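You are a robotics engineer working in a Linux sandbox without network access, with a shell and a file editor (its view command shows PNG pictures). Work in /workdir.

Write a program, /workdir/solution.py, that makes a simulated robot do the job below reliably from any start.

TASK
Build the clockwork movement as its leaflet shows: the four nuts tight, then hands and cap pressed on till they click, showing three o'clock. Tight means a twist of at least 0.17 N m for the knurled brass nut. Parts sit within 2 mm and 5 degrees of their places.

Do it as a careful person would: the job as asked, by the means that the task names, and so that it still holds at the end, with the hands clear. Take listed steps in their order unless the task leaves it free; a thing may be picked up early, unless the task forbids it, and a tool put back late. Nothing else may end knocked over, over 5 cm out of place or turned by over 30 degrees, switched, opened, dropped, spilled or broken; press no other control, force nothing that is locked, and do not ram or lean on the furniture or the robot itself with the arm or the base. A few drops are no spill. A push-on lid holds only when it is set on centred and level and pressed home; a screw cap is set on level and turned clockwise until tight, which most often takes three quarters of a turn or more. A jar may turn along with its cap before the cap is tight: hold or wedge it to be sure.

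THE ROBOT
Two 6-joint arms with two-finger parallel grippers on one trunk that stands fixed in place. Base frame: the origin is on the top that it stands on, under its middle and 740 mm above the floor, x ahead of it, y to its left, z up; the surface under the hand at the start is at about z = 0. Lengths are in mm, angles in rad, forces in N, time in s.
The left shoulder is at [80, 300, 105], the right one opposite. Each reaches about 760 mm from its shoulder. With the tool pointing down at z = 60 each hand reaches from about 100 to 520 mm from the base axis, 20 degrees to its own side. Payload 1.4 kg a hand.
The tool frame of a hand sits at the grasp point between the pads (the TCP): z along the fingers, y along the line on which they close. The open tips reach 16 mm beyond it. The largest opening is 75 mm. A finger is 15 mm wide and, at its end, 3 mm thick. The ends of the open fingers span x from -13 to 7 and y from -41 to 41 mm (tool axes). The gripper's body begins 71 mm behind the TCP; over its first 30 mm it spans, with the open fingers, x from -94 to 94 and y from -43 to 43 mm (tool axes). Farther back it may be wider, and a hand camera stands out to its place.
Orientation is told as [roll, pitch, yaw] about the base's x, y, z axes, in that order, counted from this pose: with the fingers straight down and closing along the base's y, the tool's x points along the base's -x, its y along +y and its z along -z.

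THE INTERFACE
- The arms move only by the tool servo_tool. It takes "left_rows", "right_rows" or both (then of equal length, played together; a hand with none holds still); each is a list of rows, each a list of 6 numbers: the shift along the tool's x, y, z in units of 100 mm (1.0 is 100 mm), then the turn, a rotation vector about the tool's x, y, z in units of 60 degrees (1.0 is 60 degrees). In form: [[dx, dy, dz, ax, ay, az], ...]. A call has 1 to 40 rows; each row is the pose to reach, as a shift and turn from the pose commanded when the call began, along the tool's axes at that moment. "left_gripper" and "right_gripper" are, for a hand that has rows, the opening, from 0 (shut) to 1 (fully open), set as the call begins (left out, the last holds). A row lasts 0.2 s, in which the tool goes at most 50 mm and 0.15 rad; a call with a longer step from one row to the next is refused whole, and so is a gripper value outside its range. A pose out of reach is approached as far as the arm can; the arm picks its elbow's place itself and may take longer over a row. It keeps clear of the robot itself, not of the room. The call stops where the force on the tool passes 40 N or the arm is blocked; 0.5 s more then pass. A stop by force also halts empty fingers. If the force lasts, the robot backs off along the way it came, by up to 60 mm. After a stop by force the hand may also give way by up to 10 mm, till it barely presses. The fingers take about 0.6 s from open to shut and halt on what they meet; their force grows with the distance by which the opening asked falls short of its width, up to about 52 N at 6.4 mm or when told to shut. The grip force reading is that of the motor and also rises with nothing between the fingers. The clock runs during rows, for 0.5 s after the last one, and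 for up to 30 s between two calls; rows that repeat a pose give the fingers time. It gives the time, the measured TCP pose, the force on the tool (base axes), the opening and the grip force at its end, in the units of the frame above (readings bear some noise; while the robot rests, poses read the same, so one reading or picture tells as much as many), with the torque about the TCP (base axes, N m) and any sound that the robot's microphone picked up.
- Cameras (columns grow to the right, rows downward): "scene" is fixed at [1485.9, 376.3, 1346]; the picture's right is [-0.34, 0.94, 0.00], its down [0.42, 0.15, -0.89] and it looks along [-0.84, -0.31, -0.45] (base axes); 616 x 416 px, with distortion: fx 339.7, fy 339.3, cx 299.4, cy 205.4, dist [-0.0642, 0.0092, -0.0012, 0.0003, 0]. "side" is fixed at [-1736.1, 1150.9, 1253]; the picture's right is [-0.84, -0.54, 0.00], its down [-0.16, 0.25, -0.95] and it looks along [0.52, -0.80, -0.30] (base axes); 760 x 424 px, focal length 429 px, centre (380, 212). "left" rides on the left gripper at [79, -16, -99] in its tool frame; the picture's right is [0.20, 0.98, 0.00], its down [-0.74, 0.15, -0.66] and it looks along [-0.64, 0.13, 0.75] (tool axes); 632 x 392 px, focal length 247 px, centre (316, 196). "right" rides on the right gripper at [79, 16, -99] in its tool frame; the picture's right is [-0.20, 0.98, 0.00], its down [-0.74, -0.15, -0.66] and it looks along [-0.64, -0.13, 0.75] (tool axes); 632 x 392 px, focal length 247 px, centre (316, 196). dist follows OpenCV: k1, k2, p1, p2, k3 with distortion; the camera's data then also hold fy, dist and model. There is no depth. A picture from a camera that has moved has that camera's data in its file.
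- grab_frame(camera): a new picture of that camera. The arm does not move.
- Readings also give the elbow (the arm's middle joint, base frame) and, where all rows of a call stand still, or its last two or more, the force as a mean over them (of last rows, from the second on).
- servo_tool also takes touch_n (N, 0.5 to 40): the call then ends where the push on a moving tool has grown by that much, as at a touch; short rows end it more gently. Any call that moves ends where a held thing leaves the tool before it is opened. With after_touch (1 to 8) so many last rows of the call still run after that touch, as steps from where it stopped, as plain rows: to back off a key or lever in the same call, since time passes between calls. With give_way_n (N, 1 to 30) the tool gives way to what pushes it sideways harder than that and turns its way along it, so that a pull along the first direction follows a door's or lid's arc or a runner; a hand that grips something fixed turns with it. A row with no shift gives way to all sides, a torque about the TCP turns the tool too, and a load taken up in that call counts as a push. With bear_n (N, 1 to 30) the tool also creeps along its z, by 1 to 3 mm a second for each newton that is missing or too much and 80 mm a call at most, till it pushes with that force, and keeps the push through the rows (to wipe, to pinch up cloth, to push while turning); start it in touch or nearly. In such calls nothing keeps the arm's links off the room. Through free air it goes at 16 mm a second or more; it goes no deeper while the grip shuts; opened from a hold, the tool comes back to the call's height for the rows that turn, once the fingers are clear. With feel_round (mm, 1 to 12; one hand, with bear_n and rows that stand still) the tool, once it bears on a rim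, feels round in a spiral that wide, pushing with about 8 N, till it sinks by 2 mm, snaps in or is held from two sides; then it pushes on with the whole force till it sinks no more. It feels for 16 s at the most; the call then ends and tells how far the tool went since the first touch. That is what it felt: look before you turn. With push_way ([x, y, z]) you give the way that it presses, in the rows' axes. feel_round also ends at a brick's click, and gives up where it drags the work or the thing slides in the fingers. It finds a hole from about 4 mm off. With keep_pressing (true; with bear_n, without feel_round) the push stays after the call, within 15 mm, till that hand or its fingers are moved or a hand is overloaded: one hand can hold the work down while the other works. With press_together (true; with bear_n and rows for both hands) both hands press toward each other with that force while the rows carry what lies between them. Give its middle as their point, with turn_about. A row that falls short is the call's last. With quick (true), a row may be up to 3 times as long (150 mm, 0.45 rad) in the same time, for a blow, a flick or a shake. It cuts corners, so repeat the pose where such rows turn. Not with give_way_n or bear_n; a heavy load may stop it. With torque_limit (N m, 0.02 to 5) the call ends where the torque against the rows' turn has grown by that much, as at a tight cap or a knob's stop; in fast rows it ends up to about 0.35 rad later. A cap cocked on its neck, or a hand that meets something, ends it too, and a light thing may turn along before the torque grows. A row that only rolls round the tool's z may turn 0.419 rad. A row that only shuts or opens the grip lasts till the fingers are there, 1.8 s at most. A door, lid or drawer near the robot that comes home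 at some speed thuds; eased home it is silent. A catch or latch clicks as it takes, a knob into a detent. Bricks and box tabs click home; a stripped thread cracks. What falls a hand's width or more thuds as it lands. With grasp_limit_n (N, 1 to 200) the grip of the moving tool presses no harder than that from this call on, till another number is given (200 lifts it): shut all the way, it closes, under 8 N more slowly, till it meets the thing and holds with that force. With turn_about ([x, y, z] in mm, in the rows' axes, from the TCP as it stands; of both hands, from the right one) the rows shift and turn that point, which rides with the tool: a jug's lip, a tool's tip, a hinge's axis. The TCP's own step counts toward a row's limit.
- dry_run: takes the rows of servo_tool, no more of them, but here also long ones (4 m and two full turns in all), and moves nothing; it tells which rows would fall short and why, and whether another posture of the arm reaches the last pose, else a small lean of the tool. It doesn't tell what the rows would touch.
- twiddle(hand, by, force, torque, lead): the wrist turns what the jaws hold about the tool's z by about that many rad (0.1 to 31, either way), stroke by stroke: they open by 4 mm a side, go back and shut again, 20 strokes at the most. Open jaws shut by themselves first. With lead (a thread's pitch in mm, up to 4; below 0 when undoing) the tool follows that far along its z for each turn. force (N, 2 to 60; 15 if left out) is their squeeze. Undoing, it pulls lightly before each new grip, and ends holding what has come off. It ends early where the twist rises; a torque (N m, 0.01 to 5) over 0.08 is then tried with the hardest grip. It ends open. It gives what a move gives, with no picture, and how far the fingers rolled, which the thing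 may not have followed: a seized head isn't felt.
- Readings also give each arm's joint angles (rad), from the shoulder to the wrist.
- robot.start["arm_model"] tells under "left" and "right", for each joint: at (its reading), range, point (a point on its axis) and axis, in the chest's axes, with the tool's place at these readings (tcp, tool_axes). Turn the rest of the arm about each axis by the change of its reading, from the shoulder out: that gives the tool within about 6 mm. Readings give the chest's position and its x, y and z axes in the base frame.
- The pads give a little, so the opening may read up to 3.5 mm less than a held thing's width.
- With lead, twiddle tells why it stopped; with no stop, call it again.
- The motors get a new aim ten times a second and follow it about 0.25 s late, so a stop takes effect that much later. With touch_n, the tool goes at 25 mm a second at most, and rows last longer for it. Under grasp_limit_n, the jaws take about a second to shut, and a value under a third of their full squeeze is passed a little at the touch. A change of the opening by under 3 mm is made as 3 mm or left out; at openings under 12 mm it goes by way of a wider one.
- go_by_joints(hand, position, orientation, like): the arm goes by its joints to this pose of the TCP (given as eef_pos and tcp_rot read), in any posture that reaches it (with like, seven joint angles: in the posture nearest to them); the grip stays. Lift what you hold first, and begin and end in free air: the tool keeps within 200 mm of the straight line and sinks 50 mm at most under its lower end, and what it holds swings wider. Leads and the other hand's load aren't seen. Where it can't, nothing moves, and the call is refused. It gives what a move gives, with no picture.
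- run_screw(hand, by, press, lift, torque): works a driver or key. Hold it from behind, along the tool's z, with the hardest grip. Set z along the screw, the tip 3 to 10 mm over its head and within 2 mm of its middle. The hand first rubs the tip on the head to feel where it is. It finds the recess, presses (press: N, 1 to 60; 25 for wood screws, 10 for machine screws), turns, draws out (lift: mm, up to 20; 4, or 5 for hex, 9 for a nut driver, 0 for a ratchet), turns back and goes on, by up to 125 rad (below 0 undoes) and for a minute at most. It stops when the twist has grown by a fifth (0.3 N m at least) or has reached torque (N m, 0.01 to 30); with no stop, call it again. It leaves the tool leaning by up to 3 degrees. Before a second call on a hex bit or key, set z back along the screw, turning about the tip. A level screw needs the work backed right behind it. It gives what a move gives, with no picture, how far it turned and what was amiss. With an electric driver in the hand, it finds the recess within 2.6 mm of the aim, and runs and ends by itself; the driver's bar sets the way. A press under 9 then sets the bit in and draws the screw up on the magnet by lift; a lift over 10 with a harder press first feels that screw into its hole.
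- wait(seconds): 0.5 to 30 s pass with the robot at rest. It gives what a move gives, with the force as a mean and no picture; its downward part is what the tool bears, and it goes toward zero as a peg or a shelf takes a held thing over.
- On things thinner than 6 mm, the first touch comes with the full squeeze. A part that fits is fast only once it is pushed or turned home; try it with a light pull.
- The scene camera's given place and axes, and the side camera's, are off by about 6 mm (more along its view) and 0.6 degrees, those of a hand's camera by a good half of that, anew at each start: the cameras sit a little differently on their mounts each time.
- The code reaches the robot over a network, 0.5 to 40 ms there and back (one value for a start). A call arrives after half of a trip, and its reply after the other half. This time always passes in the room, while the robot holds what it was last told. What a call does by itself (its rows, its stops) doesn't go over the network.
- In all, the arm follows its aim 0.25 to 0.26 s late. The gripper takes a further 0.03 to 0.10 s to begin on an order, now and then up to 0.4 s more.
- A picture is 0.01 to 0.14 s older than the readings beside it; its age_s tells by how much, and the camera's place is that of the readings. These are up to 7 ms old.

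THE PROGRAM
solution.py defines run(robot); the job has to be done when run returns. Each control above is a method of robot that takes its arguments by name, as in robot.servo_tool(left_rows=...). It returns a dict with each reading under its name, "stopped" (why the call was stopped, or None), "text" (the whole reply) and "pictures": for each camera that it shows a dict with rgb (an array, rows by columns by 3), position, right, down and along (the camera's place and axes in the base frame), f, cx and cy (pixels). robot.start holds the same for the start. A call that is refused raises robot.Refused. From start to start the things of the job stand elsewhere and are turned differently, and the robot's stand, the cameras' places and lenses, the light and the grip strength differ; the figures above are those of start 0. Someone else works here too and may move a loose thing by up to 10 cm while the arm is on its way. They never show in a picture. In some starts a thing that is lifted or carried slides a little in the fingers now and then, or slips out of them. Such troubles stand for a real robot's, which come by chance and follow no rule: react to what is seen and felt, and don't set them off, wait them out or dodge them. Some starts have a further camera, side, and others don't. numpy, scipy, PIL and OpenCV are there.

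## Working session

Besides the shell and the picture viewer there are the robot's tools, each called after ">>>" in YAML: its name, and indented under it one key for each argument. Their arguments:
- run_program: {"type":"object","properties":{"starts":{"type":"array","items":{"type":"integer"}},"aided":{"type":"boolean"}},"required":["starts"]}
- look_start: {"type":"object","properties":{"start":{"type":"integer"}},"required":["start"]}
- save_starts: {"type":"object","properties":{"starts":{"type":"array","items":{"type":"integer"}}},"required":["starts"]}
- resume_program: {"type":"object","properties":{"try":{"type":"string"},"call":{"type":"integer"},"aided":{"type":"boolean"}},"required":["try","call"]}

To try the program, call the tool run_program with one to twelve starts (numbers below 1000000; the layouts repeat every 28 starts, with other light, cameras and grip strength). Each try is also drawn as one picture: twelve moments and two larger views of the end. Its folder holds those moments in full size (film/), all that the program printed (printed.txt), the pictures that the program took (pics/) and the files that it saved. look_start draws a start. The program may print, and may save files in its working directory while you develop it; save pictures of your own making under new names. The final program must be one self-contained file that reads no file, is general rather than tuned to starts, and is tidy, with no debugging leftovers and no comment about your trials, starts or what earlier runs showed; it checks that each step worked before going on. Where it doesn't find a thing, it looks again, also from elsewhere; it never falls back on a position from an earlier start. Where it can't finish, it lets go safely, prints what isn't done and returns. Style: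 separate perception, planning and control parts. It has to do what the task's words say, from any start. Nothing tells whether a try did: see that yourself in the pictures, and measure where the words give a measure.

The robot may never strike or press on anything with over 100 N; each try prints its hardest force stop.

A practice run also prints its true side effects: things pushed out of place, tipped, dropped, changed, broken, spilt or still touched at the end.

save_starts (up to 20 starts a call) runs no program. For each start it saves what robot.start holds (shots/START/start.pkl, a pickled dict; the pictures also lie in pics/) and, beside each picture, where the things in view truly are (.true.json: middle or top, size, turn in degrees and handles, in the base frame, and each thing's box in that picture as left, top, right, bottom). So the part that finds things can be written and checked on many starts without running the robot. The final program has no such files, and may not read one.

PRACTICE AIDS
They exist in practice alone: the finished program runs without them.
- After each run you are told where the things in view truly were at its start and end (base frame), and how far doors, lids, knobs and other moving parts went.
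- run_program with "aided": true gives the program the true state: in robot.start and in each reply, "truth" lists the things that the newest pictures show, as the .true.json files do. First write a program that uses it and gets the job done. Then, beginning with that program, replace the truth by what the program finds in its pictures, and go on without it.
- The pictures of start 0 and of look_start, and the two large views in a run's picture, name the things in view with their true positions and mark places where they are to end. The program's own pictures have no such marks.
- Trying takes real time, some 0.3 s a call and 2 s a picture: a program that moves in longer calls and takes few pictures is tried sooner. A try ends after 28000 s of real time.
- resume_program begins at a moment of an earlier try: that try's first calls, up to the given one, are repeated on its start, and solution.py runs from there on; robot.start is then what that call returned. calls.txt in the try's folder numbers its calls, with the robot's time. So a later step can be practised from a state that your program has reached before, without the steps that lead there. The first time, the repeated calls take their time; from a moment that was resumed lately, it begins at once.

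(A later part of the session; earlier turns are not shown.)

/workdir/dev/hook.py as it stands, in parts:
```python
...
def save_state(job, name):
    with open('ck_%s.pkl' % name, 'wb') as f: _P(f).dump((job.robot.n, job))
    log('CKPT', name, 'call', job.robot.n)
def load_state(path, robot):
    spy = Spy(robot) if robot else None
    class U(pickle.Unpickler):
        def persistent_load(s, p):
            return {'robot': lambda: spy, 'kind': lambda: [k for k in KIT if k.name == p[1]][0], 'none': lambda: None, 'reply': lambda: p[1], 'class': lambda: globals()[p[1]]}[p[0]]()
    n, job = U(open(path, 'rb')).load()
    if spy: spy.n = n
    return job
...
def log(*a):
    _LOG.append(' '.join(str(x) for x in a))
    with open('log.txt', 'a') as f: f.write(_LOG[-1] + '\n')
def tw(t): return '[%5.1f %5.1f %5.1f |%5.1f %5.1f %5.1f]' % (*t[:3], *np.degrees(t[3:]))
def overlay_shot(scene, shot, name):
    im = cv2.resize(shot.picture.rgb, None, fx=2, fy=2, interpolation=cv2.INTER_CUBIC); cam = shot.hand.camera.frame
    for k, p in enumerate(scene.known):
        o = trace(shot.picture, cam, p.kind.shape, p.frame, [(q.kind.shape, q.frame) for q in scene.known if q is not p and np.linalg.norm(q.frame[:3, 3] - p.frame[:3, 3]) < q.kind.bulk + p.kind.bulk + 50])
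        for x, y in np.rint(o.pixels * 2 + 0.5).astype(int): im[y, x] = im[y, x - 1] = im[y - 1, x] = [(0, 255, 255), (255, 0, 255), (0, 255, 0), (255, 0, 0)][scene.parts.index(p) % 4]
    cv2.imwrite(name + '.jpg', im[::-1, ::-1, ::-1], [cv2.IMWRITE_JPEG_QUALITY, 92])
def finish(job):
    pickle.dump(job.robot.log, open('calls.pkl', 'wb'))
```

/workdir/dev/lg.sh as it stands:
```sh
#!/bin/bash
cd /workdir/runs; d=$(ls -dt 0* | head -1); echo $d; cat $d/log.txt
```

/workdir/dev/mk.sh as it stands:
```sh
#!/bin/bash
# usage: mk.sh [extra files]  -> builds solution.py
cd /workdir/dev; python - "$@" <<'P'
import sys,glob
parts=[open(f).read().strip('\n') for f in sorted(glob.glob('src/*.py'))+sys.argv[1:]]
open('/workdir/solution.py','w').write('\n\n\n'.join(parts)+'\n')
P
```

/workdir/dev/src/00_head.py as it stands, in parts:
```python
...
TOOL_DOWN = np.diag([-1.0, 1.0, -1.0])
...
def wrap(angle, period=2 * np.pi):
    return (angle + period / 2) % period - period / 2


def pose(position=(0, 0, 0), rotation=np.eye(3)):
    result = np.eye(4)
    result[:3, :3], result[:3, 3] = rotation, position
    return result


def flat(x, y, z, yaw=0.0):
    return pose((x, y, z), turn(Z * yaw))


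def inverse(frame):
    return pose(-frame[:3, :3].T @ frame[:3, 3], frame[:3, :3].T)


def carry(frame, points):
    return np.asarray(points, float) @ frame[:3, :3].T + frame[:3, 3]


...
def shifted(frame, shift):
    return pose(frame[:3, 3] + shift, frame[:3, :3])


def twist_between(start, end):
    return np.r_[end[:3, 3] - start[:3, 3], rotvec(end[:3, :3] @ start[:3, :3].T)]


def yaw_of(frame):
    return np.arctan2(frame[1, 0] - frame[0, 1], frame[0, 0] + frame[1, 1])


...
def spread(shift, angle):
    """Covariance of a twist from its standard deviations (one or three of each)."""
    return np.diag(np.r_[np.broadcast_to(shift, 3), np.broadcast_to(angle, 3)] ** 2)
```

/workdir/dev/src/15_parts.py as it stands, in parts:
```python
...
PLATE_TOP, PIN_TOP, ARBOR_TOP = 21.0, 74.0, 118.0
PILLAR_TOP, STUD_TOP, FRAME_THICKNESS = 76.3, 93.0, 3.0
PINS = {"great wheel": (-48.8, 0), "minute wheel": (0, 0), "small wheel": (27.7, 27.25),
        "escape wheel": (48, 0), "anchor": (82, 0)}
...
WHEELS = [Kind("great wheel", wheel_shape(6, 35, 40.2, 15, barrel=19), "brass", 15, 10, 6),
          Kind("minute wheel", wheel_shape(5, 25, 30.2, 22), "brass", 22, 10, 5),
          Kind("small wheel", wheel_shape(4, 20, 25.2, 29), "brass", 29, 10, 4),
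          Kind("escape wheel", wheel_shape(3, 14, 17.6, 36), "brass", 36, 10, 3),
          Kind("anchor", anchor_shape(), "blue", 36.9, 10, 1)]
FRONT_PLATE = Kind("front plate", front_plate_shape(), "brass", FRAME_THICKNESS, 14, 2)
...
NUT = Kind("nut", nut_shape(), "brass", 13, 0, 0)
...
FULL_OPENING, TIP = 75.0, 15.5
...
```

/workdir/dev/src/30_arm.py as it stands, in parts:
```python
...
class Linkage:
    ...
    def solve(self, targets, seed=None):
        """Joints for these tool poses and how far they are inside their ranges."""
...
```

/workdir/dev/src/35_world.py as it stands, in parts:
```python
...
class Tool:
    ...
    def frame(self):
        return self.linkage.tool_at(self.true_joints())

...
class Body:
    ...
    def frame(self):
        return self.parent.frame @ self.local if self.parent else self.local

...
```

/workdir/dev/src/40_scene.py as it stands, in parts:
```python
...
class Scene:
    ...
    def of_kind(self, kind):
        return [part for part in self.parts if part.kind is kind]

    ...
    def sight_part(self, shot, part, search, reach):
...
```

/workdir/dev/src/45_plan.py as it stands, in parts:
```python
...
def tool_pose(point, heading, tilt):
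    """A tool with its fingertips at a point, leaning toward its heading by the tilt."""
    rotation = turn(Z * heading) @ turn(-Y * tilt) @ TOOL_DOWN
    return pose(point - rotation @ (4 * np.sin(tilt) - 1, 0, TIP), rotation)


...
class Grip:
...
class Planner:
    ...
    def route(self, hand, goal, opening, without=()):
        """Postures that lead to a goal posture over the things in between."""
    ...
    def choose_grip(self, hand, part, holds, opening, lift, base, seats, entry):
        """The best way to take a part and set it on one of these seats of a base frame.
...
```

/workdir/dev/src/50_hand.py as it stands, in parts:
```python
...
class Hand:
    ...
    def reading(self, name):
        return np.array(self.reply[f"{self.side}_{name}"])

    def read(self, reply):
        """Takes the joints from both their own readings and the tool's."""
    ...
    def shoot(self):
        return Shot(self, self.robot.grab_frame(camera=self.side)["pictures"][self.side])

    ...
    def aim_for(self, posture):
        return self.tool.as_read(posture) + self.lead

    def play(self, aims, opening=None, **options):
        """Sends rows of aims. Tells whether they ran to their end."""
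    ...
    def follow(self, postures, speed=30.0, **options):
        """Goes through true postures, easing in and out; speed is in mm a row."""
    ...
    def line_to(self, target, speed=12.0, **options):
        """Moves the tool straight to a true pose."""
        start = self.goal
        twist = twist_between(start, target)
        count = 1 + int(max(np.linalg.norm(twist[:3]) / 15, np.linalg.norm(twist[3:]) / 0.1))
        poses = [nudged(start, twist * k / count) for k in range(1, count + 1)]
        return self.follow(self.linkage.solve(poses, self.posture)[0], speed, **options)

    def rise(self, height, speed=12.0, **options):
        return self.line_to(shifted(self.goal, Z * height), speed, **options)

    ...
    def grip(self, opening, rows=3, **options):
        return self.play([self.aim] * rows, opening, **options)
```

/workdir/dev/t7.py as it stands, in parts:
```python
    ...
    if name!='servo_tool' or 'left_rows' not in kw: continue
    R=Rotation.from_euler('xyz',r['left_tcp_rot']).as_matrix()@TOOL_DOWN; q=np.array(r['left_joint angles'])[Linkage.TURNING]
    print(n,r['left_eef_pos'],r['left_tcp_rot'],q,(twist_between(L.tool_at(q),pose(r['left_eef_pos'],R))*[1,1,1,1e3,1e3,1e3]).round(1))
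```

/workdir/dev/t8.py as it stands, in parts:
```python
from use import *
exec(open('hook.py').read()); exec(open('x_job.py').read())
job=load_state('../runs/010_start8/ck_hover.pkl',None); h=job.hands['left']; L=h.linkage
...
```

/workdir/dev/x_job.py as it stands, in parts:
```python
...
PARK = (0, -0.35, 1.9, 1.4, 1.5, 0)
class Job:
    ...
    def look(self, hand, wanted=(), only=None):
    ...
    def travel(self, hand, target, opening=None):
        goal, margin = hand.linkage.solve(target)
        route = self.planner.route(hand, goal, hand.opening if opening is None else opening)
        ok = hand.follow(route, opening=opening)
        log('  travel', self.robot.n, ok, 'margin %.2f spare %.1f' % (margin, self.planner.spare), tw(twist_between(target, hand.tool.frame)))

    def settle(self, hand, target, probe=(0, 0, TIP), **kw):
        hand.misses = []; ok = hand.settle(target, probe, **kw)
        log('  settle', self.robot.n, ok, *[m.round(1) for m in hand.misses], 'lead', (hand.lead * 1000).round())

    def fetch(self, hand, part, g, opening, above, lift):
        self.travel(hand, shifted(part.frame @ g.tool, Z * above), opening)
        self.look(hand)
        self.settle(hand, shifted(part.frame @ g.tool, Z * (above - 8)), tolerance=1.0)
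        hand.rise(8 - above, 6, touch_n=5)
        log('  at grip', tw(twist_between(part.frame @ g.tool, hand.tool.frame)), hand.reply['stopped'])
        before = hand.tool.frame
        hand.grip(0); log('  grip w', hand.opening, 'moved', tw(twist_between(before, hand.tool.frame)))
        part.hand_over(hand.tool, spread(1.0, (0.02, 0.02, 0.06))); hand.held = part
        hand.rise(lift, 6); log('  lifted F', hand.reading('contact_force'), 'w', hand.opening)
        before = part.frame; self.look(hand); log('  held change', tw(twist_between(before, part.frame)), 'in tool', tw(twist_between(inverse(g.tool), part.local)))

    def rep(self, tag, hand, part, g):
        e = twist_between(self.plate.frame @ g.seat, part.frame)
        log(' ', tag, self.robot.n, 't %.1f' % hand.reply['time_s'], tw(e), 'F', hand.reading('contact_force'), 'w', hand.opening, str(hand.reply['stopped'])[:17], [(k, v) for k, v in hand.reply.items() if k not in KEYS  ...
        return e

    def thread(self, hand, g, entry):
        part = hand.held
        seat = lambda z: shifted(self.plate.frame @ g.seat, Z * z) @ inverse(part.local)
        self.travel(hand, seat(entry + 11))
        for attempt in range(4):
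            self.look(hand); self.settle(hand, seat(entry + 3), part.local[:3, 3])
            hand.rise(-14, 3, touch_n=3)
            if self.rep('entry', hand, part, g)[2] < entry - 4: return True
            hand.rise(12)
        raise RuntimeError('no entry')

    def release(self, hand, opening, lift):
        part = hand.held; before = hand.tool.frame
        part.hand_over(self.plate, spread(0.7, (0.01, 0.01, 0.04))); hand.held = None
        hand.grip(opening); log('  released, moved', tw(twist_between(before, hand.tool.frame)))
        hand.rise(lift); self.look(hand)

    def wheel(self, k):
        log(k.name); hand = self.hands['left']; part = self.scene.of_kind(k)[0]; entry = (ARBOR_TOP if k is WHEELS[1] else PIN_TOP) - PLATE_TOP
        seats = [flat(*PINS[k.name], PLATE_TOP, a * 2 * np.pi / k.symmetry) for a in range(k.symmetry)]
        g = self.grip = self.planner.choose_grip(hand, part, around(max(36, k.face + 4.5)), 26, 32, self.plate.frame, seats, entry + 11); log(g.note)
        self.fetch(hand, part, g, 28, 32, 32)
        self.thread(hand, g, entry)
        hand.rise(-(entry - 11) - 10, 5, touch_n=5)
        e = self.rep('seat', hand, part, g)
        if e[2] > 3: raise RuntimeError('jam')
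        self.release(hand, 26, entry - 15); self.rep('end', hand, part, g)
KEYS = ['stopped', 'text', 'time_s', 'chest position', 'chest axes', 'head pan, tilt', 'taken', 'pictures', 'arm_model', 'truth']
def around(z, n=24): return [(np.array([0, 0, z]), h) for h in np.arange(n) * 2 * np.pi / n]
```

```bash
cd /workdir/dev; python - <<'P'
def sub(f,a,b,n=1):
    s=open(f).read(); assert a in s,(f,a); open(f,'w').write(s.replace(a,b) if n==0 else s.replace(a,b,n))
f='x_job.py'
sub(f,"hand.rise(8 - above, 6, touch_n=5)","hand.rise(8 - above, 6)")
sub(f,"hand.rise(-14, 3, touch_n=3)","hand.rise(-11, 3)")
sub(f,"""        hand.rise(-(entry - 11) - 10, 5, touch_n=5)
""","""        hand.rise(-(entry - 8) + 4, 5, touch_n=10); self.rep('down', hand, part, g)
        hand.rise(-9, 3)
""")
sub(f,"if k not in KEYS and k[:4] not in ('left', 'righ')","if k not in KEYS and k[:4] not in ('left', 'righ', 'stop')")
sub(f,"flat(*PINS[k.name], PLATE_TOP, a","flat(*PINS[k.name], PLATE_TOP + 2, a")
sub(f,"else PIN_TOP) - PLATE_TOP","else PIN_TOP) - PLATE_TOP - 2")
sub(f,"KEYS = [","""
    def park(self, hand): hand.follow(self.planner.route(hand, np.array(PARK), hand.opening))

    def front(self):
        log('front'); hand = self.hands['right']; part = self.scene.of_kind(FRONT_PLATE)[0]; entry = ARBOR_TOP - PILLAR_TOP
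        g = self.grip = self.planner.choose_grip(hand, part, around(5.2), 34, 25, self.plate.frame, [flat(0, 0, PILLAR_TOP, a) for a in (0, np.pi)], entry + 11); log(g.note)
        self.fetch(hand, part, g, 38, 26, 25); save_state(self, 'fplift')
        self.thread(hand, g, entry); save_state(self, 'fpin')
KEYS = [""")
P
cat > x2.py <<'P'
def run(robot):
    job = load_state('/workdir/runs/014_start8/ck_escape.pkl', robot)
    try:
        job.wheel(WHEELS[4]); job.park(job.hands['left']); save_state(job, 'wheels')
        job.front()
        hand = job.hands['right']; part = hand.held; g = job.grip
        seat = lambda z: shifted(job.plate.frame @ g.seat, Z * z) @ inverse(part.local)
        job.look(hand); job.rep('look', hand, part, g)
        hand.line_to(seat(20), 4); job.rep('20', hand, part, g)
        job.look(hand); job.rep('look', hand, part, g); save_state(job, 'fp20')
        hand.line_to(seat(9), 3); job.rep('9', hand, part, g)
        job.look(hand); job.rep('look', hand, part, g)
    finally: finish(job)
P
./mk.sh hook.py x_job.py x2.py
```

```text
(no output)
```

>>> resume_program:
  try: "014_start8"
  call: 100

```text
start 8: the program ran to its end; ended at 253 s after 43 calls; force stops 0; side effects: movement front is still touched; picture: runs/015_start8/film.png
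truly, at the start (base frame, mm): clock back plate middle [331.0, 100.0, 59.0], turned -90.0 degrees; great wheel middle [238.0, 297.0, 37.0], turned -87.0 degrees; minute wheel middle [332.0, 350.0, 37.0], turned -87.0 degrees; small wheel middle [337.0, 256.0, 37.0], turned -87.0 degrees; escape wheel middle [418.0, 352.0, 37.0], turned -87.0 degrees; blue steel anchor middle [422.0, 262.0, 37.0], turned -87.0 degrees; clock front plate middle [336.0, -269.0, 21.0], turned -77.0 degrees; clock dial middle [396.0, -93.0, 6.0], turned -82.0 degrees; knurled brass nut middle [109.0, -14.0, 7.0], turned -77.0 degrees; knurled brass nut middle [183.0, -99.0, 7.0], turned -111.0 degrees; knurled brass nut middle [130.0, -138.0, 7.0], turned -72.0 degrees; knurled brass nut middle [179.0, -178.0, 7.0], turned -66.0 degrees; short hour hand middle [225.0, -105.0, 5.0], turned -84.0 degrees; long minute hand middle [238.0, -30.0, 4.0], turned -87.0 degrees; domed brass cap middle [196.0, 49.0, 6.0], turned -92.0 degrees; peg board middle [322.0, 302.0, 15.0], turned -87.0 degrees
truly, at the end (base frame, mm): clock back plate middle [331.0, 100.0, 59.0], turned -90.0 degrees; great wheel middle [282.0, 100.0, 50.0], turned -150.0 degrees; minute wheel middle [331.0, 100.0, 50.0], turned -162.0 degrees; small wheel middle [359.0, 128.0, 50.0], turned -77.0 degrees; escape wheel middle [379.0, 101.0, 50.0], turned -91.0 degrees; blue steel anchor middle [402.0, 101.0, 50.0], turned -89.0 degrees; clock front plate middle [330.0, 100.0, 92.0], turned -90.0 degrees; clock dial middle [396.0, -93.0, 6.0], turned -82.0 degrees; knurled brass nut middle [109.0, -14.0, 7.0], turned -77.0 degrees; knurled brass nut middle [183.0, -99.0, 7.0], turned -111.0 degrees; knurled brass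 nut middle [130.0, -138.0, 7.0], turned -72.0 degrees; knurled brass nut middle [179.0, -178.0, 7.0], turned -66.0 degrees; short hour hand middle [225.0, -105.0, 5.0], turned -84.0 degrees; long minute hand middle [238.0, -30.0, 4.0], turned -87.0 degrees; domed brass cap middle [196.0, 49.0, 6.0], turned -92.0 degrees; peg board middle [322.0, 302.0, 15.0], turned -87.0 degrees
```

```bash
/workdir/dev/lg.sh | cut -c1-220
```

```text
015_start8
anchor
{'gaps': array([50. ,  9.6]), 'tilt': np.float64(0.16), 'bound': np.float64(6.7)}
  travel 101 True margin 0.41 spare 2.0 [ -1.7  -0.1  -1.2 |  0.1  -0.1  -0.1]
  look 102 left anchor 0.72/217/4
  settle 104 True [-1.6  0.4  1.3] [ 0.1 -0.1  1.1] lead [ -4.  -1.  11. -20. -12. -11.]
  at grip [ -1.1   1.2   1.5 |  0.2  -0.4  -0.2] None
  grip w 11.5 moved [  0.3  -0.5  -0.7 | -0.1   0.3   0.0]
  lifted F [-1.   0.9 -0.6] w 11.5
  look 108 left anchor 0.73/167/1
  held change [  0.1   0.3  -0.4 | -0.0   0.4   2.9] in tool [ -0.7  -0.2   1.3 | -0.3   0.4  -3.1]
  travel 109 True margin 0.16 spare 2.0 [  0.6   0.6  -2.1 | -0.5   0.1  -0.3]
  look 110 left back p 0.60/257/3 | dial 0.82/149/2 | anchor 0.74/167/1 | small  0.50/104/1 | escape 0.56/150/0
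  settle 114 True [-0.2 -0.1 -4.1] [ 0.3  0.2 -1.3] [-0.9  0.1 -0. ] [-0.1 -0.2 -0.9] lead [ -4. -11.   8. -17. -11.  -7.]
  entry 115 t 208.3 [  0.3   0.4  42.5 |  0.1   0.1   0.1] F [ 0.3 -1.   0.7] w 11.5 None []
  down 116 t 211.2 [ -0.3   0.8   3.1 |  0.1  -0.0   0.0] F [-0.4  0.  -0.1] w 11.5 None []
  seat 117 t 213.0 [ -0.0   0.2  -1.2 | -0.0  -0.2  -0.0] F [ 1.4 -1.8  2.3] w 11.5 None []
  released, moved [  0.0  -0.1  -0.5 | -0.0  -0.0  -0.0]
  look 120 left back p 0.59/224/3 | dial 0.79/141/1 | anchor 0.68/194/1 | small  0.46/130/1 | escape 0.50/147/0
  end 120 t 216.0 [  0.4   0.4  -1.4 |  0.3   0.0   0.6] F [ 0.2 -0.5 -0.2] w 26.3 None []
CKPT wheels call 121
front
{'gaps': array([27.1, 10. ]), 'tilt': np.float64(0.4), 'bound': np.float64(3.9)}
  travel 122 True margin 0.78 spare 2.0 [  1.8   0.0   2.0 |  0.2  -0.3  -0.3]
  look 123 right front  0.68/414/8 | dial 0.65/105/5 | minute 0.48/43/39
  settle 125 True [2.3 1.8 2.2] [ 0.4 -0.4 -0.4] lead [-2. -2.  9. -0.  3. -9.]
  at grip [ -0.3  -0.4   0.1 | -0.1  -0.0   0.2] None
  grip w 20.0 moved [  0.8  -0.0   0.3 |  0.4  -0.2  -0.1]
  lifted F [ 0.1  0.5 -3.7] w 19.2
  look 129 right front  0.66/391/6 | dial 0.66/105/5 | minute 0.50/58/26 | hour h 0.69/86/5
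  held change [ -0.3  -1.6  -0.6 |  0.6  -0.5   6.9] in tool [  1.3  -0.2   0.1 | -2.5  -0.3  -6.5]
CKPT fplift call 129
  travel 130 True margin 0.16 spare 2.0 [ -2.1  -4.2  -8.9 | -1.7   1.3   0.8]
  look 131 right back p 0.65/157/3 | front  0.65/391/2 | dial 0.73/129/1 | great  0.43/94/5 | !!anchor 0.37/27/10 | minute 0.48/153/2 | small  0.47/100/2 | escape 0.57/72/2
  settle 137 False [-2.  -4.8 -2.7] [  0.8  -1.  -11.1] [-0.9 -0.9 -4. ] [-1.1 -1.4 -3.1] [-0.4 -0.9 -2.5] [-0.7 -0.4 -3. ] lead [ -0. -27.   3. -22.   3.  -2.]
  entry 138 t 249.2 [  0.5  -0.4  31.9 | -0.2  -0.0  -0.1] F [ 1.   1.9 -2.1] w 19.2 None []
CKPT fpin call 138
  look 139 right back p 0.66/91/4 | front  0.67/390/1 | dial 0.72/119/0 | great  0.48/103/5 | anchor 0.61/24/2 | minute 0.50/164/2 | small  0.52/86/1 | escape 0.47/70/1
  look 139 t 249.2 [ -0.1   0.0  31.0 | -0.3  -0.0   0.1] F [ 1.   1.9 -2.1] w 19.2 None []
  20 140 t 251.2 [  0.4  -0.7  17.9 | -0.4   0.0  -0.0] F [ 0.2  2.4 -2.7] w 19.2 None []
  look 141 right back p 0.71/73/6 | front  0.65/382/1 | dial 0.69/118/1 | great  0.45/117/4 | anchor 0.68/43/2 | minute 0.47/151/2 | small  0.43/75/1 | !!escape 0.39/29/3
  look 141 t 251.2 [ -0.1  -0.4  17.5 | -0.4   0.1   0.1] F [ 0.2  2.4 -2.7] w 19.2 None []
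CKPT fp20 call 141
  9 142 t 253.5 [  0.1  -0.2   7.1 | -0.3   0.0   0.1] F [ 0.7  1.5 -3.2] w 19.2 None []
  look 143 right back p 0.70/108/0 | front  0.64/372/1 | dial 0.70/115/1 | great  0.46/131/4 | anchor 0.68/55/4 | minute 0.48/139/1 | small  0.46/66/1 | !!escape 0.32/23/5
  look 143 t 253.5 [ -0.0  -0.2   7.3 | -0.3   0.0   0.2] F [ 0.7  1.5 -3.2] w 19.2 None []
```

View /workdir/runs/015_start8/o141.jpg

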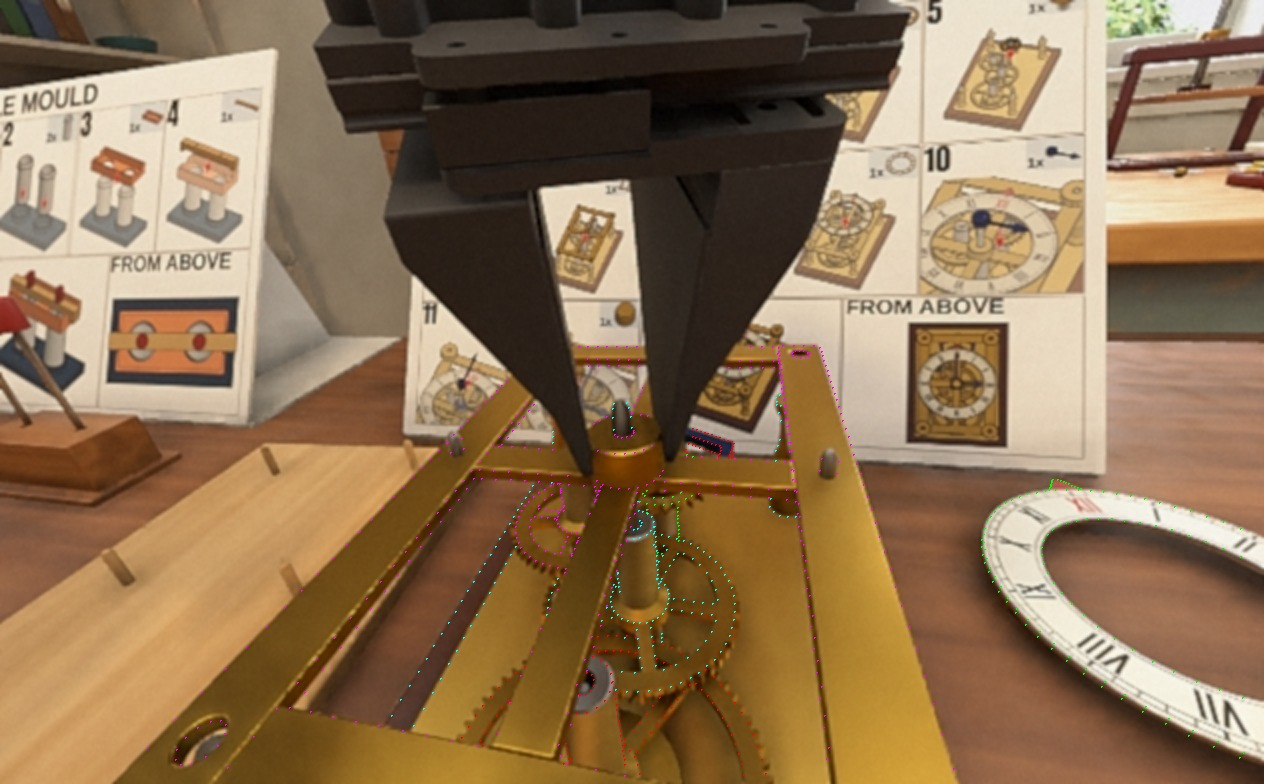

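```bash
cd /workdir/dev; python - <<'P'
def sub(f,a,b,n=1):
    s=open(f).read(); assert a in s,(f,a); open(f,'w').write(s.replace(a,b) if n==0 else s.replace(a,b,n))
f='x_job.py'
sub(f,"""        log('  travel', self.robot.n""","""        if ok: hand.lead += 0.7 * (hand.aim - hand.tool.joints - hand.lead)
        log('  travel', self.robot.n""")
P
cat > x2.py <<'P'
def run(robot):
    job = load_state('/workdir/runs/015_start8/ck_fp20.pkl', robot)
    try:
        hand = job.hands['right']; part = hand.held; g = job.grip
        seat = lambda z: shifted(job.plate.frame @ g.seat, Z * z) @ inverse(part.local)
        hand.line_to(seat(9), 3); job.rep('9', hand, part, g)
        hand.line_to(seat(-6), 3); job.rep('-6', hand, part, g)
        job.release(hand, 34, 45); job.rep('end', hand, part, g); job.park(hand); save_state(job, 'front')
        hand = job.hands['left']; part = min(job.scene.of_kind(NUT), key=lambda p: np.linalg.norm(p.frame[:2, 3] - hand.linkage.base))
        g = job.grip = Grip(None, flat(-80, -52, PILLAR_TOP + 3), 0)
        heading = np.arctan2(*(part.frame[:2, 3] - hand.linkage.base)[::-1])
        part.local = flat(*part.frame[:3, 3], heading)
        g.tool = pose((0, 0, 5 + TIP), TOOL_DOWN)
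        g.seat = g.seat @ flat(0, 0, 0, np.arctan2(*((job.plate.frame @ g.seat)[:2, 3] - hand.linkage.base)[::-1]) + 0.6)
        job.fetch(hand, part, g, 40, 28, 25)
        job.travel(hand, seat(26)); job.look(hand); job.settle(hand, seat(17), part.local[:3, 3]); job.look(hand); job.rep('above', hand, part, g); save_state(job, 'nutabove')
        for k in range(5):
            hand.rise(-4, 3); job.rep('down', hand, part, g)
        job.look(hand); job.rep('look', hand, part, g); save_state(job, 'nuton')
    finally: finish(job)
P
./mk.sh hook.py x_job.py x2.py
```

```text
(no output)
```

>>> resume_program:
  try: "015_start8"
  call: 141

```text
start 8: the program ran to its end; ended at 295 s after 26 calls; force stops 0; side effects: movement nut is still touched; picture: runs/016_start8/film.png
truly, at the start (base frame, mm): clock back plate middle [331.0, 100.0, 59.0], turned -90.0 degrees; great wheel middle [238.0, 297.0, 37.0], turned -87.0 degrees; minute wheel middle [332.0, 350.0, 37.0], turned -87.0 degrees; small wheel middle [337.0, 256.0, 37.0], turned -87.0 degrees; escape wheel middle [418.0, 352.0, 37.0], turned -87.0 degrees; blue steel anchor middle [422.0, 262.0, 37.0], turned -87.0 degrees; clock front plate middle [336.0, -269.0, 21.0], turned -77.0 degrees; clock dial middle [396.0, -93.0, 6.0], turned -82.0 degrees; knurled brass nut middle [109.0, -14.0, 7.0], turned -77.0 degrees; knurled brass nut middle [183.0, -99.0, 7.0], turned -111.0 degrees; knurled brass nut middle [130.0, -138.0, 7.0], turned -72.0 degrees; knurled brass nut middle [179.0, -178.0, 7.0], turned -66.0 degrees; short hour hand middle [225.0, -105.0, 5.0], turned -84.0 degrees; long minute hand middle [238.0, -30.0, 4.0], turned -87.0 degrees; domed brass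 cap middle [196.0, 49.0, 6.0], turned -92.0 degrees; peg board middle [322.0, 302.0, 15.0], turned -87.0 degrees
truly, at the end (base frame, mm): clock back plate middle [331.0, 100.0, 59.0], turned -90.0 degrees; great wheel middle [282.0, 100.0, 50.0], turned -150.0 degrees; minute wheel middle [331.0, 100.0, 50.0], turned -163.0 degrees; small wheel middle [359.0, 128.0, 50.0], turned -77.0 degrees; escape wheel middle [379.0, 101.0, 50.0], turned -91.0 degrees; blue steel anchor middle [402.0, 101.0, 50.0], turned -90.0 degrees; clock front plate middle [330.0, 100.0, 85.0], turned -90.0 degrees; clock dial middle [396.0, -93.0, 6.0], turned -82.0 degrees; knurled brass nut middle [251.0, 48.0, 94.0], turned -11.0 degrees; knurled brass nut middle [183.0, -99.0, 7.0], turned -111.0 degrees; knurled brass nut middle [130.0, -138.0, 7.0], turned -72.0 degrees; knurled brass nut middle [179.0, -178.0, 7.0], turned -66.0 degrees; short hour hand middle [225.0, -105.0, 5.0], turned -84.0 degrees; long minute hand middle [238.0, -30.0, 4.0], turned -87.0 degrees; domed brass cap middle [196.0, 49.0, 6.0], turned -92.0 degrees; plate rest middle [336.0, -269.0, 7.0], turned -75.0 degrees
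```

```bash
/workdir/dev/lg.sh | cut -c1-220
```

```text
016_start8
  9 142 t 253.2 [  0.0  -0.0   8.4 | -0.1  -0.1   0.1] F [ 2.8  1.4 -3.5] w 19.2 None []
  -6 143 t 255.5 [ -0.2   0.3   0.3 |  0.5  -0.4   0.1] F [ 0.9  2.  -1.1] w 19.2 None []
  released, moved [  2.7   3.5   4.7 |  1.3  -0.8  -0.1]
  look 146 right back p 0.52/162/27 | front  0.63/406/4 | dial 0.74/103/7 | anchor 0.62/124/5 | minute 0.50/108/3 | small  0.50/100/2 | escape 0.46/64/4
  end 146 t 258.7 [ -0.5  -0.6   0.8 | -0.0   0.2   0.1] F [-0.8 -0.8 -0.8] w 34.0 None []
CKPT front call 147
  travel 148 True margin 0.46 spare 2.0 [ -0.4  -1.4   3.7 | -0.8   1.1   0.4]
  look 149 left dial 0.73/163/6 | minute 0.81/129/13 | nut 0.89/30/12 | nut 0.85/98/2 | cap 0.85/68/6
  settle 150 True [-0.7  0.1 -0.6] lead [  3.  -4.  11. -18.   3.  -6.]
  at grip [ -1.1  -0.4   1.5 | -0.3  -0.1  -0.2] None
  grip w 23.7 moved [ -0.3   1.3  -1.9 |  0.1  -0.0  -0.0]
  lifted F [-0.4  0.9 -0.8] w 23.7
  look 154 left dial 0.61/170/1 | minute 0.88/129/11 | hour h 0.91/44/4 | nut 0.83/57/3 | cap 0.85/68/7
  held change [ -1.3  -0.3   0.2 |  0.3   0.2  -0.3] in tool [ -0.9   0.4  -1.4 |  0.3   0.5   0.0]
  travel 155 True margin 0.18 spare 2.0 [ -0.9  -0.8   1.3 | -0.0  -0.3  -0.5]
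  look 156 left back p 0.73/280/1 | front  0.74/349/1 | dial 0.76/91/2 | minute 0.88/132/1 | hour h 0.91/114/1 | great  0.61/184/1 | minute 0.54/97/3 | small  0.61/95/2 | nut 0.90/100/1 | nut 0.76/58/2 | cap 0.81/56/1
  settle 160 True [-0.2  0.4 -1.6] [ 0.  -0.6 -1.5] [ 0.6 -0.6  0.7] [-0.2  0.   0.5] lead [ -5. -10.  12. -15.  -4.  -8.]
  look 161 left back p 0.73/263/5 | front  0.73/328/2 | dial 0.75/82/2 | minute 0.87/132/1 | hour h 0.91/114/1 | great  0.55/167/2 | minute 0.53/90/1 | small  0.66/94/1 | nut 0.89/100/1 | nut 0.85/45/3 | nut 0.76/59/2 | 
  above 161 t 287.7 [ -0.5  -0.6  17.3 | -0.1  -0.5   1.5] F [-0.5  0.2 -0.7] w 23.7 None []
CKPT nutabove call 161
  down 162 t 289.5 [ -0.2   0.1  11.9 | -0.1  -0.4   1.5] F [ 0.6 -0.5  0.2] w 23.7 None []
  down 163 t 290.8 [  0.2   0.1   8.3 | -0.3  -0.6   1.5] F [ 0.2 -0.7 -0.6] w 23.7 None []
  down 164 t 292.1 [  0.7   0.0   6.2 | -0.3  -0.8   1.5] F [ 0.2 -1.2  0.3] w 23.7 None []
  down 165 t 293.4 [  0.8  -0.1   5.9 | -0.5  -0.9   1.5] F [ 1.1 -1.1  2.7] w 23.3 None []
  down 166 t 294.8 [  1.0  -0.2   5.9 | -0.7  -0.9   1.6] F [ 1.2 -2.4  6.5] w 23.3 None []
  look 167 left back p 0.73/262/5 | front  0.76/297/1 | dial 0.72/81/3 | minute 0.87/132/1 | hour h 0.89/114/1 | great  0.59/163/2 | minute 0.57/83/2 | small  0.63/98/1 | nut 0.90/100/1 | nut 0.78/57/4 | cap 0.80/56/1
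  look 167 t 294.8 [  0.8   0.0   6.2 | -0.4  -0.7   2.3] F [ 1.2 -2.4  6.5] w 23.3 None []
CKPT nuton call 167
```

```bash
cd /workdir/dev; cat > x2.py <<'P'
def short(r): return ' | '.join(l for l in r['text'].split('\n') if not l.startswith(('right', 'chest', 'head', 'left_elbow', 'left_eef', 'left_tcp')))
def run(robot):
    job = load_state('/workdir/runs/016_start8/ck_nuton.pkl', robot)
    try:
        hand = job.hands['left']; part = hand.held; g = job.grip
        hand.rise(4.5, 3); job.rep('up', hand, part, g)
        for k in range(7):
            r = job.robot.twiddle(hand='left', by=3.14 if k < 2 else 6.28, force=20, torque=0.2, lead=1.0); hand.read(r); job.rep('tw', hand, part, g); log(short(r))
            if k == 0: log(list(r))
            shot = hand.shoot(); overlay_shot(job.scene, shot, 'n%d' % k)
            f = job.scene.sight_part(shot, part, spread(2.5, 0.01), 14); log('   nut seen', tw(twist_between(job.plate.frame @ g.seat, f.frame)), round(f.support, 2))
    finally: finish(job)
P
./mk.sh hook.py x_job.py x2.py
```

```text
(no output)
```

>>> resume_program:
  try: "016_start8"
  call: 167

```text
start 8: the program ran to its end; ended at 718 s after 15 calls; force stops 0; side effects: none; picture: runs/017_start8/film.png
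truly, at the start (base frame, mm): clock back plate middle [331.0, 100.0, 59.0], turned -90.0 degrees; great wheel middle [238.0, 297.0, 37.0], turned -87.0 degrees; minute wheel middle [332.0, 350.0, 37.0], turned -87.0 degrees; small wheel middle [337.0, 256.0, 37.0], turned -87.0 degrees; escape wheel middle [418.0, 352.0, 37.0], turned -87.0 degrees; blue steel anchor middle [422.0, 262.0, 37.0], turned -87.0 degrees; clock front plate middle [336.0, -269.0, 21.0], turned -77.0 degrees; clock dial middle [396.0, -93.0, 6.0], turned -82.0 degrees; knurled brass nut middle [109.0, -14.0, 7.0], turned -77.0 degrees; knurled brass nut middle [183.0, -99.0, 7.0], turned -111.0 degrees; knurled brass nut middle [130.0, -138.0, 7.0], turned -72.0 degrees; knurled brass nut middle [179.0, -178.0, 7.0], turned -66.0 degrees; short hour hand middle [225.0, -105.0, 5.0], turned -84.0 degrees; long minute hand middle [238.0, -30.0, 4.0], turned -87.0 degrees; domed brass cap middle [196.0, 49.0, 6.0], turned -92.0 degrees; peg board middle [322.0, 302.0, 15.0], turned -87.0 degrees
truly, at the end (base frame, mm): clock back plate middle [331.0, 100.0, 59.0], turned -90.0 degrees; great wheel middle [282.0, 100.0, 50.0], turned -150.0 degrees; minute wheel middle [331.0, 100.0, 50.0], turned -163.0 degrees; small wheel middle [359.0, 128.0, 50.0], turned -77.0 degrees; escape wheel middle [379.0, 101.0, 50.0], turned -91.0 degrees; blue steel anchor middle [402.0, 101.0, 50.0], turned -90.0 degrees; clock front plate middle [331.0, 101.0, 85.0], turned -90.0 degrees; clock dial middle [396.0, -93.0, 6.0], turned -82.0 degrees; knurled brass nut middle [251.0, 48.0, 91.0], turned -50.0 degrees; knurled brass nut middle [183.0, -99.0, 7.0], turned -111.0 degrees; knurled brass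 nut middle [130.0, -138.0, 7.0], turned -72.0 degrees; knurled brass nut middle [179.0, -178.0, 7.0], turned -66.0 degrees; short hour hand middle [225.0, -105.0, 5.0], turned -84.0 degrees; long minute hand middle [238.0, -30.0, 4.0], turned -87.0 degrees; domed brass cap middle [196.0, 49.0, 6.0], turned -92.0 degrees; plate rest middle [336.0, -269.0, 7.0], turned -75.0 degrees
```

```bash
/workdir/dev/lg.sh | cut -c1-700
```

```text
017_start8
  up 168 t 296.1 [  0.5  -0.2   6.5 | -0.5  -0.8   2.2] F [ 2.8 -1.9  3.1] w 23.3 None []
  tw 169 t 330.1 [  2.3  -0.7   3.7 | -1.2   0.2   4.2] F [-0.3  0.3 -0.7] w 75.1 None [('fingers rolled', 3.142), ('strokes', 3)]
time_s: 330.1 | left_contact_force: [-0.3, 0.3, -0.7] | left_mean force: [-0.9, 0.92, -0.64] | left_moment: [-0.02, 0.01, 0.05] | left_width: 75.1 | left_finger_force: 0.1 | left_joint angles: [0.866, 0.276, 0.0, 1.581, 1.218, 1.557, 0.548] | fingers rolled: 3.142 | strokes: 3
['stopped', 'text', 'time_s', 'left_eef_pos', 'left_tcp_rot', 'left_contact_force', 'left_mean force', 'left_moment', 'left_width', 'left_finger_force', 'left_joint angles', 'left_elbow', 'right_eef_pos', 'right_tcp_rot', 'right_contact_force', 'right_mean force', 'right_moment', 'right_width', 'right_finger_force', 'right_joint angles', 'right_elbow', 'chest position', 'chest axes', 'head pan, tilt', 'fingers rolled', 'strokes', 'pictures']
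   nut seen [ -0.4   0.1   7.0 | -1.0  -0.2   4.2] 0.63
  tw 171 t 380.1 [  3.9  -5.4  -0.1 | -2.0   0.2   7.3] F [-0.4  0.6  0.5] w 74.7 None [('fingers rolled', 3.142), ('strokes', 3)]
time_s: 380.1 | left_contact_force: [-0.4, 0.6, 0.5] | left_mean force: [-0.09, -0.33, 0.29] | left_moment: [-0.04, 0.05, 0.03] | left_width: 74.7 | left_finger_force: 0.0 | left_joint angles: [0.862, 0.278, 0.0, 1.593, 1.192, 1.548, 0.597] | fingers rolled: 3.142 | strokes: 3
   nut seen [ -0.8   0.6   7.8 | -1.6   0.3   7.3] 0.61
  tw 173 t 460.6 [ -5.2  -2.8   0.1 | -0.2  -1.2 -131.7] F [-0.2 -0.1  0.4] w 74.7 None [('fingers rolled', 3.281), ('strokes', 4)]
time_s: 460.6 | left_contact_force: [-0.2, -0.1, 0.4] | left_mean force: [0.38, -0.41, 0.47] | left_moment: [0.03, -0.01, 0.03] | left_width: 74.7 | left_finger_force: 0.2 | left_joint angles: [1.114, 0.098, 0.0, 1.813, 1.148, 1.578, -1.581] | fingers rolled: 3.281 | strokes: 4
   nut seen [ -0.9  -0.1   7.5 |  0.4  -0.7 -131.7] 0.77
  tw 175 t 525.3 [ -0.5  -0.3  -0.1 |  0.5  -0.4 -145.7] F [-1.1 -0.8  1.4] w 74.7 None [('fingers rolled', 1.065), ('strokes', 2)]
time_s: 525.3 | left_contact_force: [-1.1, -0.8, 1.4] | left_mean force: [-0.41, -0.03, 1.32] | left_moment: [0.07, 0.01, 0.03] | left_width: 74.7 | left_finger_force: 0.0 | left_joint angles: [1.094, 0.068, 0.0, 1.848, 1.152, 1.585, -1.845] | fingers rolled: 1.065 | strokes: 2
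   nut seen [  0.8   0.9   7.7 |  1.1  -0.4 -145.7] 0.76
  tw 177 t 589.2 [ -1.3  -4.1  -0.1 |  0.8  -0.7 -157.3] F [0.1 1.  1. ] w 74.7 None [('fingers rolled', 2.985), ('strokes', 3)]
time_s: 589.2 | left_contact_force: [0.1, 1.0, 1.0] | left_mean force: [-0.46, 0.83, 1.46] | left_moment: [0.04, -0.03, -0.02] | left_width: 74.7 | left_finger_force: 0.0 | left_joint angles: [1.091, 0.044, 0.0, 1.876, 1.143, 1.585, -2.051] | fingers rolled: 2.985 | strokes: 3
   nut seen [ -0.1   0.2   6.8 |  1.4  -0.6 -157.3] 0.73
  tw 179 t 654.3 [  0.5  -0.5   1.3 | -0.3  -0.4 -139.9] F [0.3 0.4 1. ] w 74.4 None [('fingers rolled', 2.81), ('strokes', 3)]
time_s: 654.3 | left_contact_force: [0.3, 0.4, 1.0] | left_mean force: [-0.22, -0.02, 0.2] | left_moment: [-0.01, 0.0, 0.0] | left_width: 74.4 | left_finger_force: 0.1 | left_joint angles: [1.089, 0.087, 0.0, 1.82, 1.162, 1.576, -1.749] | fingers rolled: 2.81 | strokes: 3
   nut seen [  0.4   0.5   6.7 |  0.6  -0.3 -139.9] 0.79
  tw 181 t 718.0 [  0.1  -1.9   0.1 | -0.9  -0.6 -127.7] F [ 0.2 -0.3  0.8] w 74.7 None [('fingers rolled', 3.054), ('strokes', 3)]
time_s: 718.0 | left_contact_force: [0.2, -0.3, 0.8] | left_mean force: [-0.14, -0.08, 0.48] | left_moment: [0.05, 0.02, 0.0] | left_width: 74.7 | left_finger_force: 0.0 | left_joint angles: [1.091, 0.124, 0.0, 1.782, 1.162, 1.569, -1.534] | fingers rolled: 3.054 | strokes: 3
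   nut seen [ -0.0   0.5   6.4 | -0.5  -0.4 -127.7] 0.71
```

```bash
cd /workdir/dev; cat > x2.py <<'P'
def run(robot):
    job = load_state('/workdir/runs/016_start8/ck_nuton.pkl', robot)
    try:
        hand = job.hands['left']; part = hand.held; g = job.grip; L = hand.linkage
        hand.rise(4, 3); job.rep('up', hand, part, g)
        axis = (job.plate.frame @ g.seat)[:3, 3]
        bearing = np.arctan2(*(axis[:2] - L.base)[::-1])
        def at(turn_, z): return tool_pose(axis + Z * z, bearing + turn_, 0) @ pose((-1, 0, 0))
        def swing(a, b, z, **kw):
            n = int(abs(b - a) / 0.13) + 1
            q, m = L.solve([at(t, z) for t in np.linspace(a, b, n + 1)[1:]])
            return hand.play([hand.aim_for(p) for p in q], **kw)
        def st(tag):
            tip = carry(hand.tool.frame, (0, 0, TIP)) - axis
            log(' ', tag, job.robot.n, 't %.1f' % hand.reply['time_s'], 'tip', tip.round(1), 'yaw %.2f' % wrap(yaw_of(hand.tool.frame @ pose(rotation=TOOL_DOWN)) - bearing), 'F', hand.reading('contact_force'), 'M', hand.reading('moment'), 'w', hand.opening, str(hand.reply['stopped'])[:90], [(k, v) for k, v in hand.reply.items() if k not in KEYS and k[:4] not in ('left', 'righ', 'stop')])
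            return tip[2]
        z = st('start'); a = 0.6
        for k in range(12):
            ok = swing(a, -1.2, z - 2.5, torque_limit=0.2); z1 = st('turned')
            a = wrap(yaw_of(hand.goal @ pose(rotation=TOOL_DOWN)) - bearing)
            hand.grip(34); swing(a, 1.2, z1 + 0.5); a = 1.2; st('back')
            if k % 2 or not ok:
                shot = hand.shoot(); overlay_shot(job.scene, shot, 'n%d' % k)
                f = job.scene.sight_part(shot, part, spread(2.5, 0.01), 14); log('   nut seen', tw(twist_between(job.plate.frame @ g.seat, f.frame)), round(f.support, 2))
            if not ok: break
            hand.grip(0); z = st('shut')
    finally: finish(job)
P
./mk.sh hook.py x_job.py x2.py
```

```text
(no output)
```

>>> resume_program:
  try: "016_start8"
  call: 167

```text
start 8: the program ran to its end; ended at 432 s after 55 calls; force stops 0; side effects: movement nut is still touched; picture: runs/018_start8/film.png
truly, at the start (base frame, mm): clock back plate middle [331.0, 100.0, 59.0], turned -90.0 degrees; great wheel middle [238.0, 297.0, 37.0], turned -87.0 degrees; minute wheel middle [332.0, 350.0, 37.0], turned -87.0 degrees; small wheel middle [337.0, 256.0, 37.0], turned -87.0 degrees; escape wheel middle [418.0, 352.0, 37.0], turned -87.0 degrees; blue steel anchor middle [422.0, 262.0, 37.0], turned -87.0 degrees; clock front plate middle [336.0, -269.0, 21.0], turned -77.0 degrees; clock dial middle [396.0, -93.0, 6.0], turned -82.0 degrees; knurled brass nut middle [109.0, -14.0, 7.0], turned -77.0 degrees; knurled brass nut middle [183.0, -99.0, 7.0], turned -111.0 degrees; knurled brass nut middle [130.0, -138.0, 7.0], turned -72.0 degrees; knurled brass nut middle [179.0, -178.0, 7.0], turned -66.0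 degrees; short hour hand middle [225.0, -105.0, 5.0], turned -84.0 degrees; long minute hand middle [238.0, -30.0, 4.0], turned -87.0 degrees; domed brass cap middle [196.0, 49.0, 6.0], turned -92.0 degrees; peg board middle [322.0, 302.0, 15.0], turned -87.0 degrees
truly, at the end (base frame, mm): clock back plate middle [330.0, 101.0, 59.0], turned -90.0 degrees; great wheel middle [282.0, 101.0, 50.0], turned -150.0 degrees; minute wheel middle [331.0, 100.0, 50.0], turned -163.0 degrees; small wheel middle [359.0, 128.0, 50.0], turned -77.0 degrees; escape wheel middle [378.0, 101.0, 50.0], turned -91.0 degrees; blue steel anchor middle [402.0, 101.0, 50.0], turned -90.0 degrees; clock front plate middle [330.0, 100.0, 85.0], turned -90.0 degrees; clock dial middle [396.0, -93.0, 6.0], turned -82.0 degrees; knurled brass nut middle [251.0, 48.0, 90.0], turned -169.0 degrees; knurled brass nut middle [183.0, -99.0, 7.0], turned -111.0 degrees; knurled brass nut middle [130.0, -138.0, 7.0], turned -72.0 degrees; knurled brass nut middle [179.0, -178.0, 7.0], turned -66.0 degrees; short hour hand middle [225.0, -105.0, 5.0], turned -84.0 degrees; long minute hand middle [238.0, -30.0, 4.0], turned -87.0 degrees; domed brass cap middle [196.0, 49.0, 6.0], turned -92.0 degrees; plate rest middle [336.0, -269.0, 7.0], turned -75.0 degrees
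```

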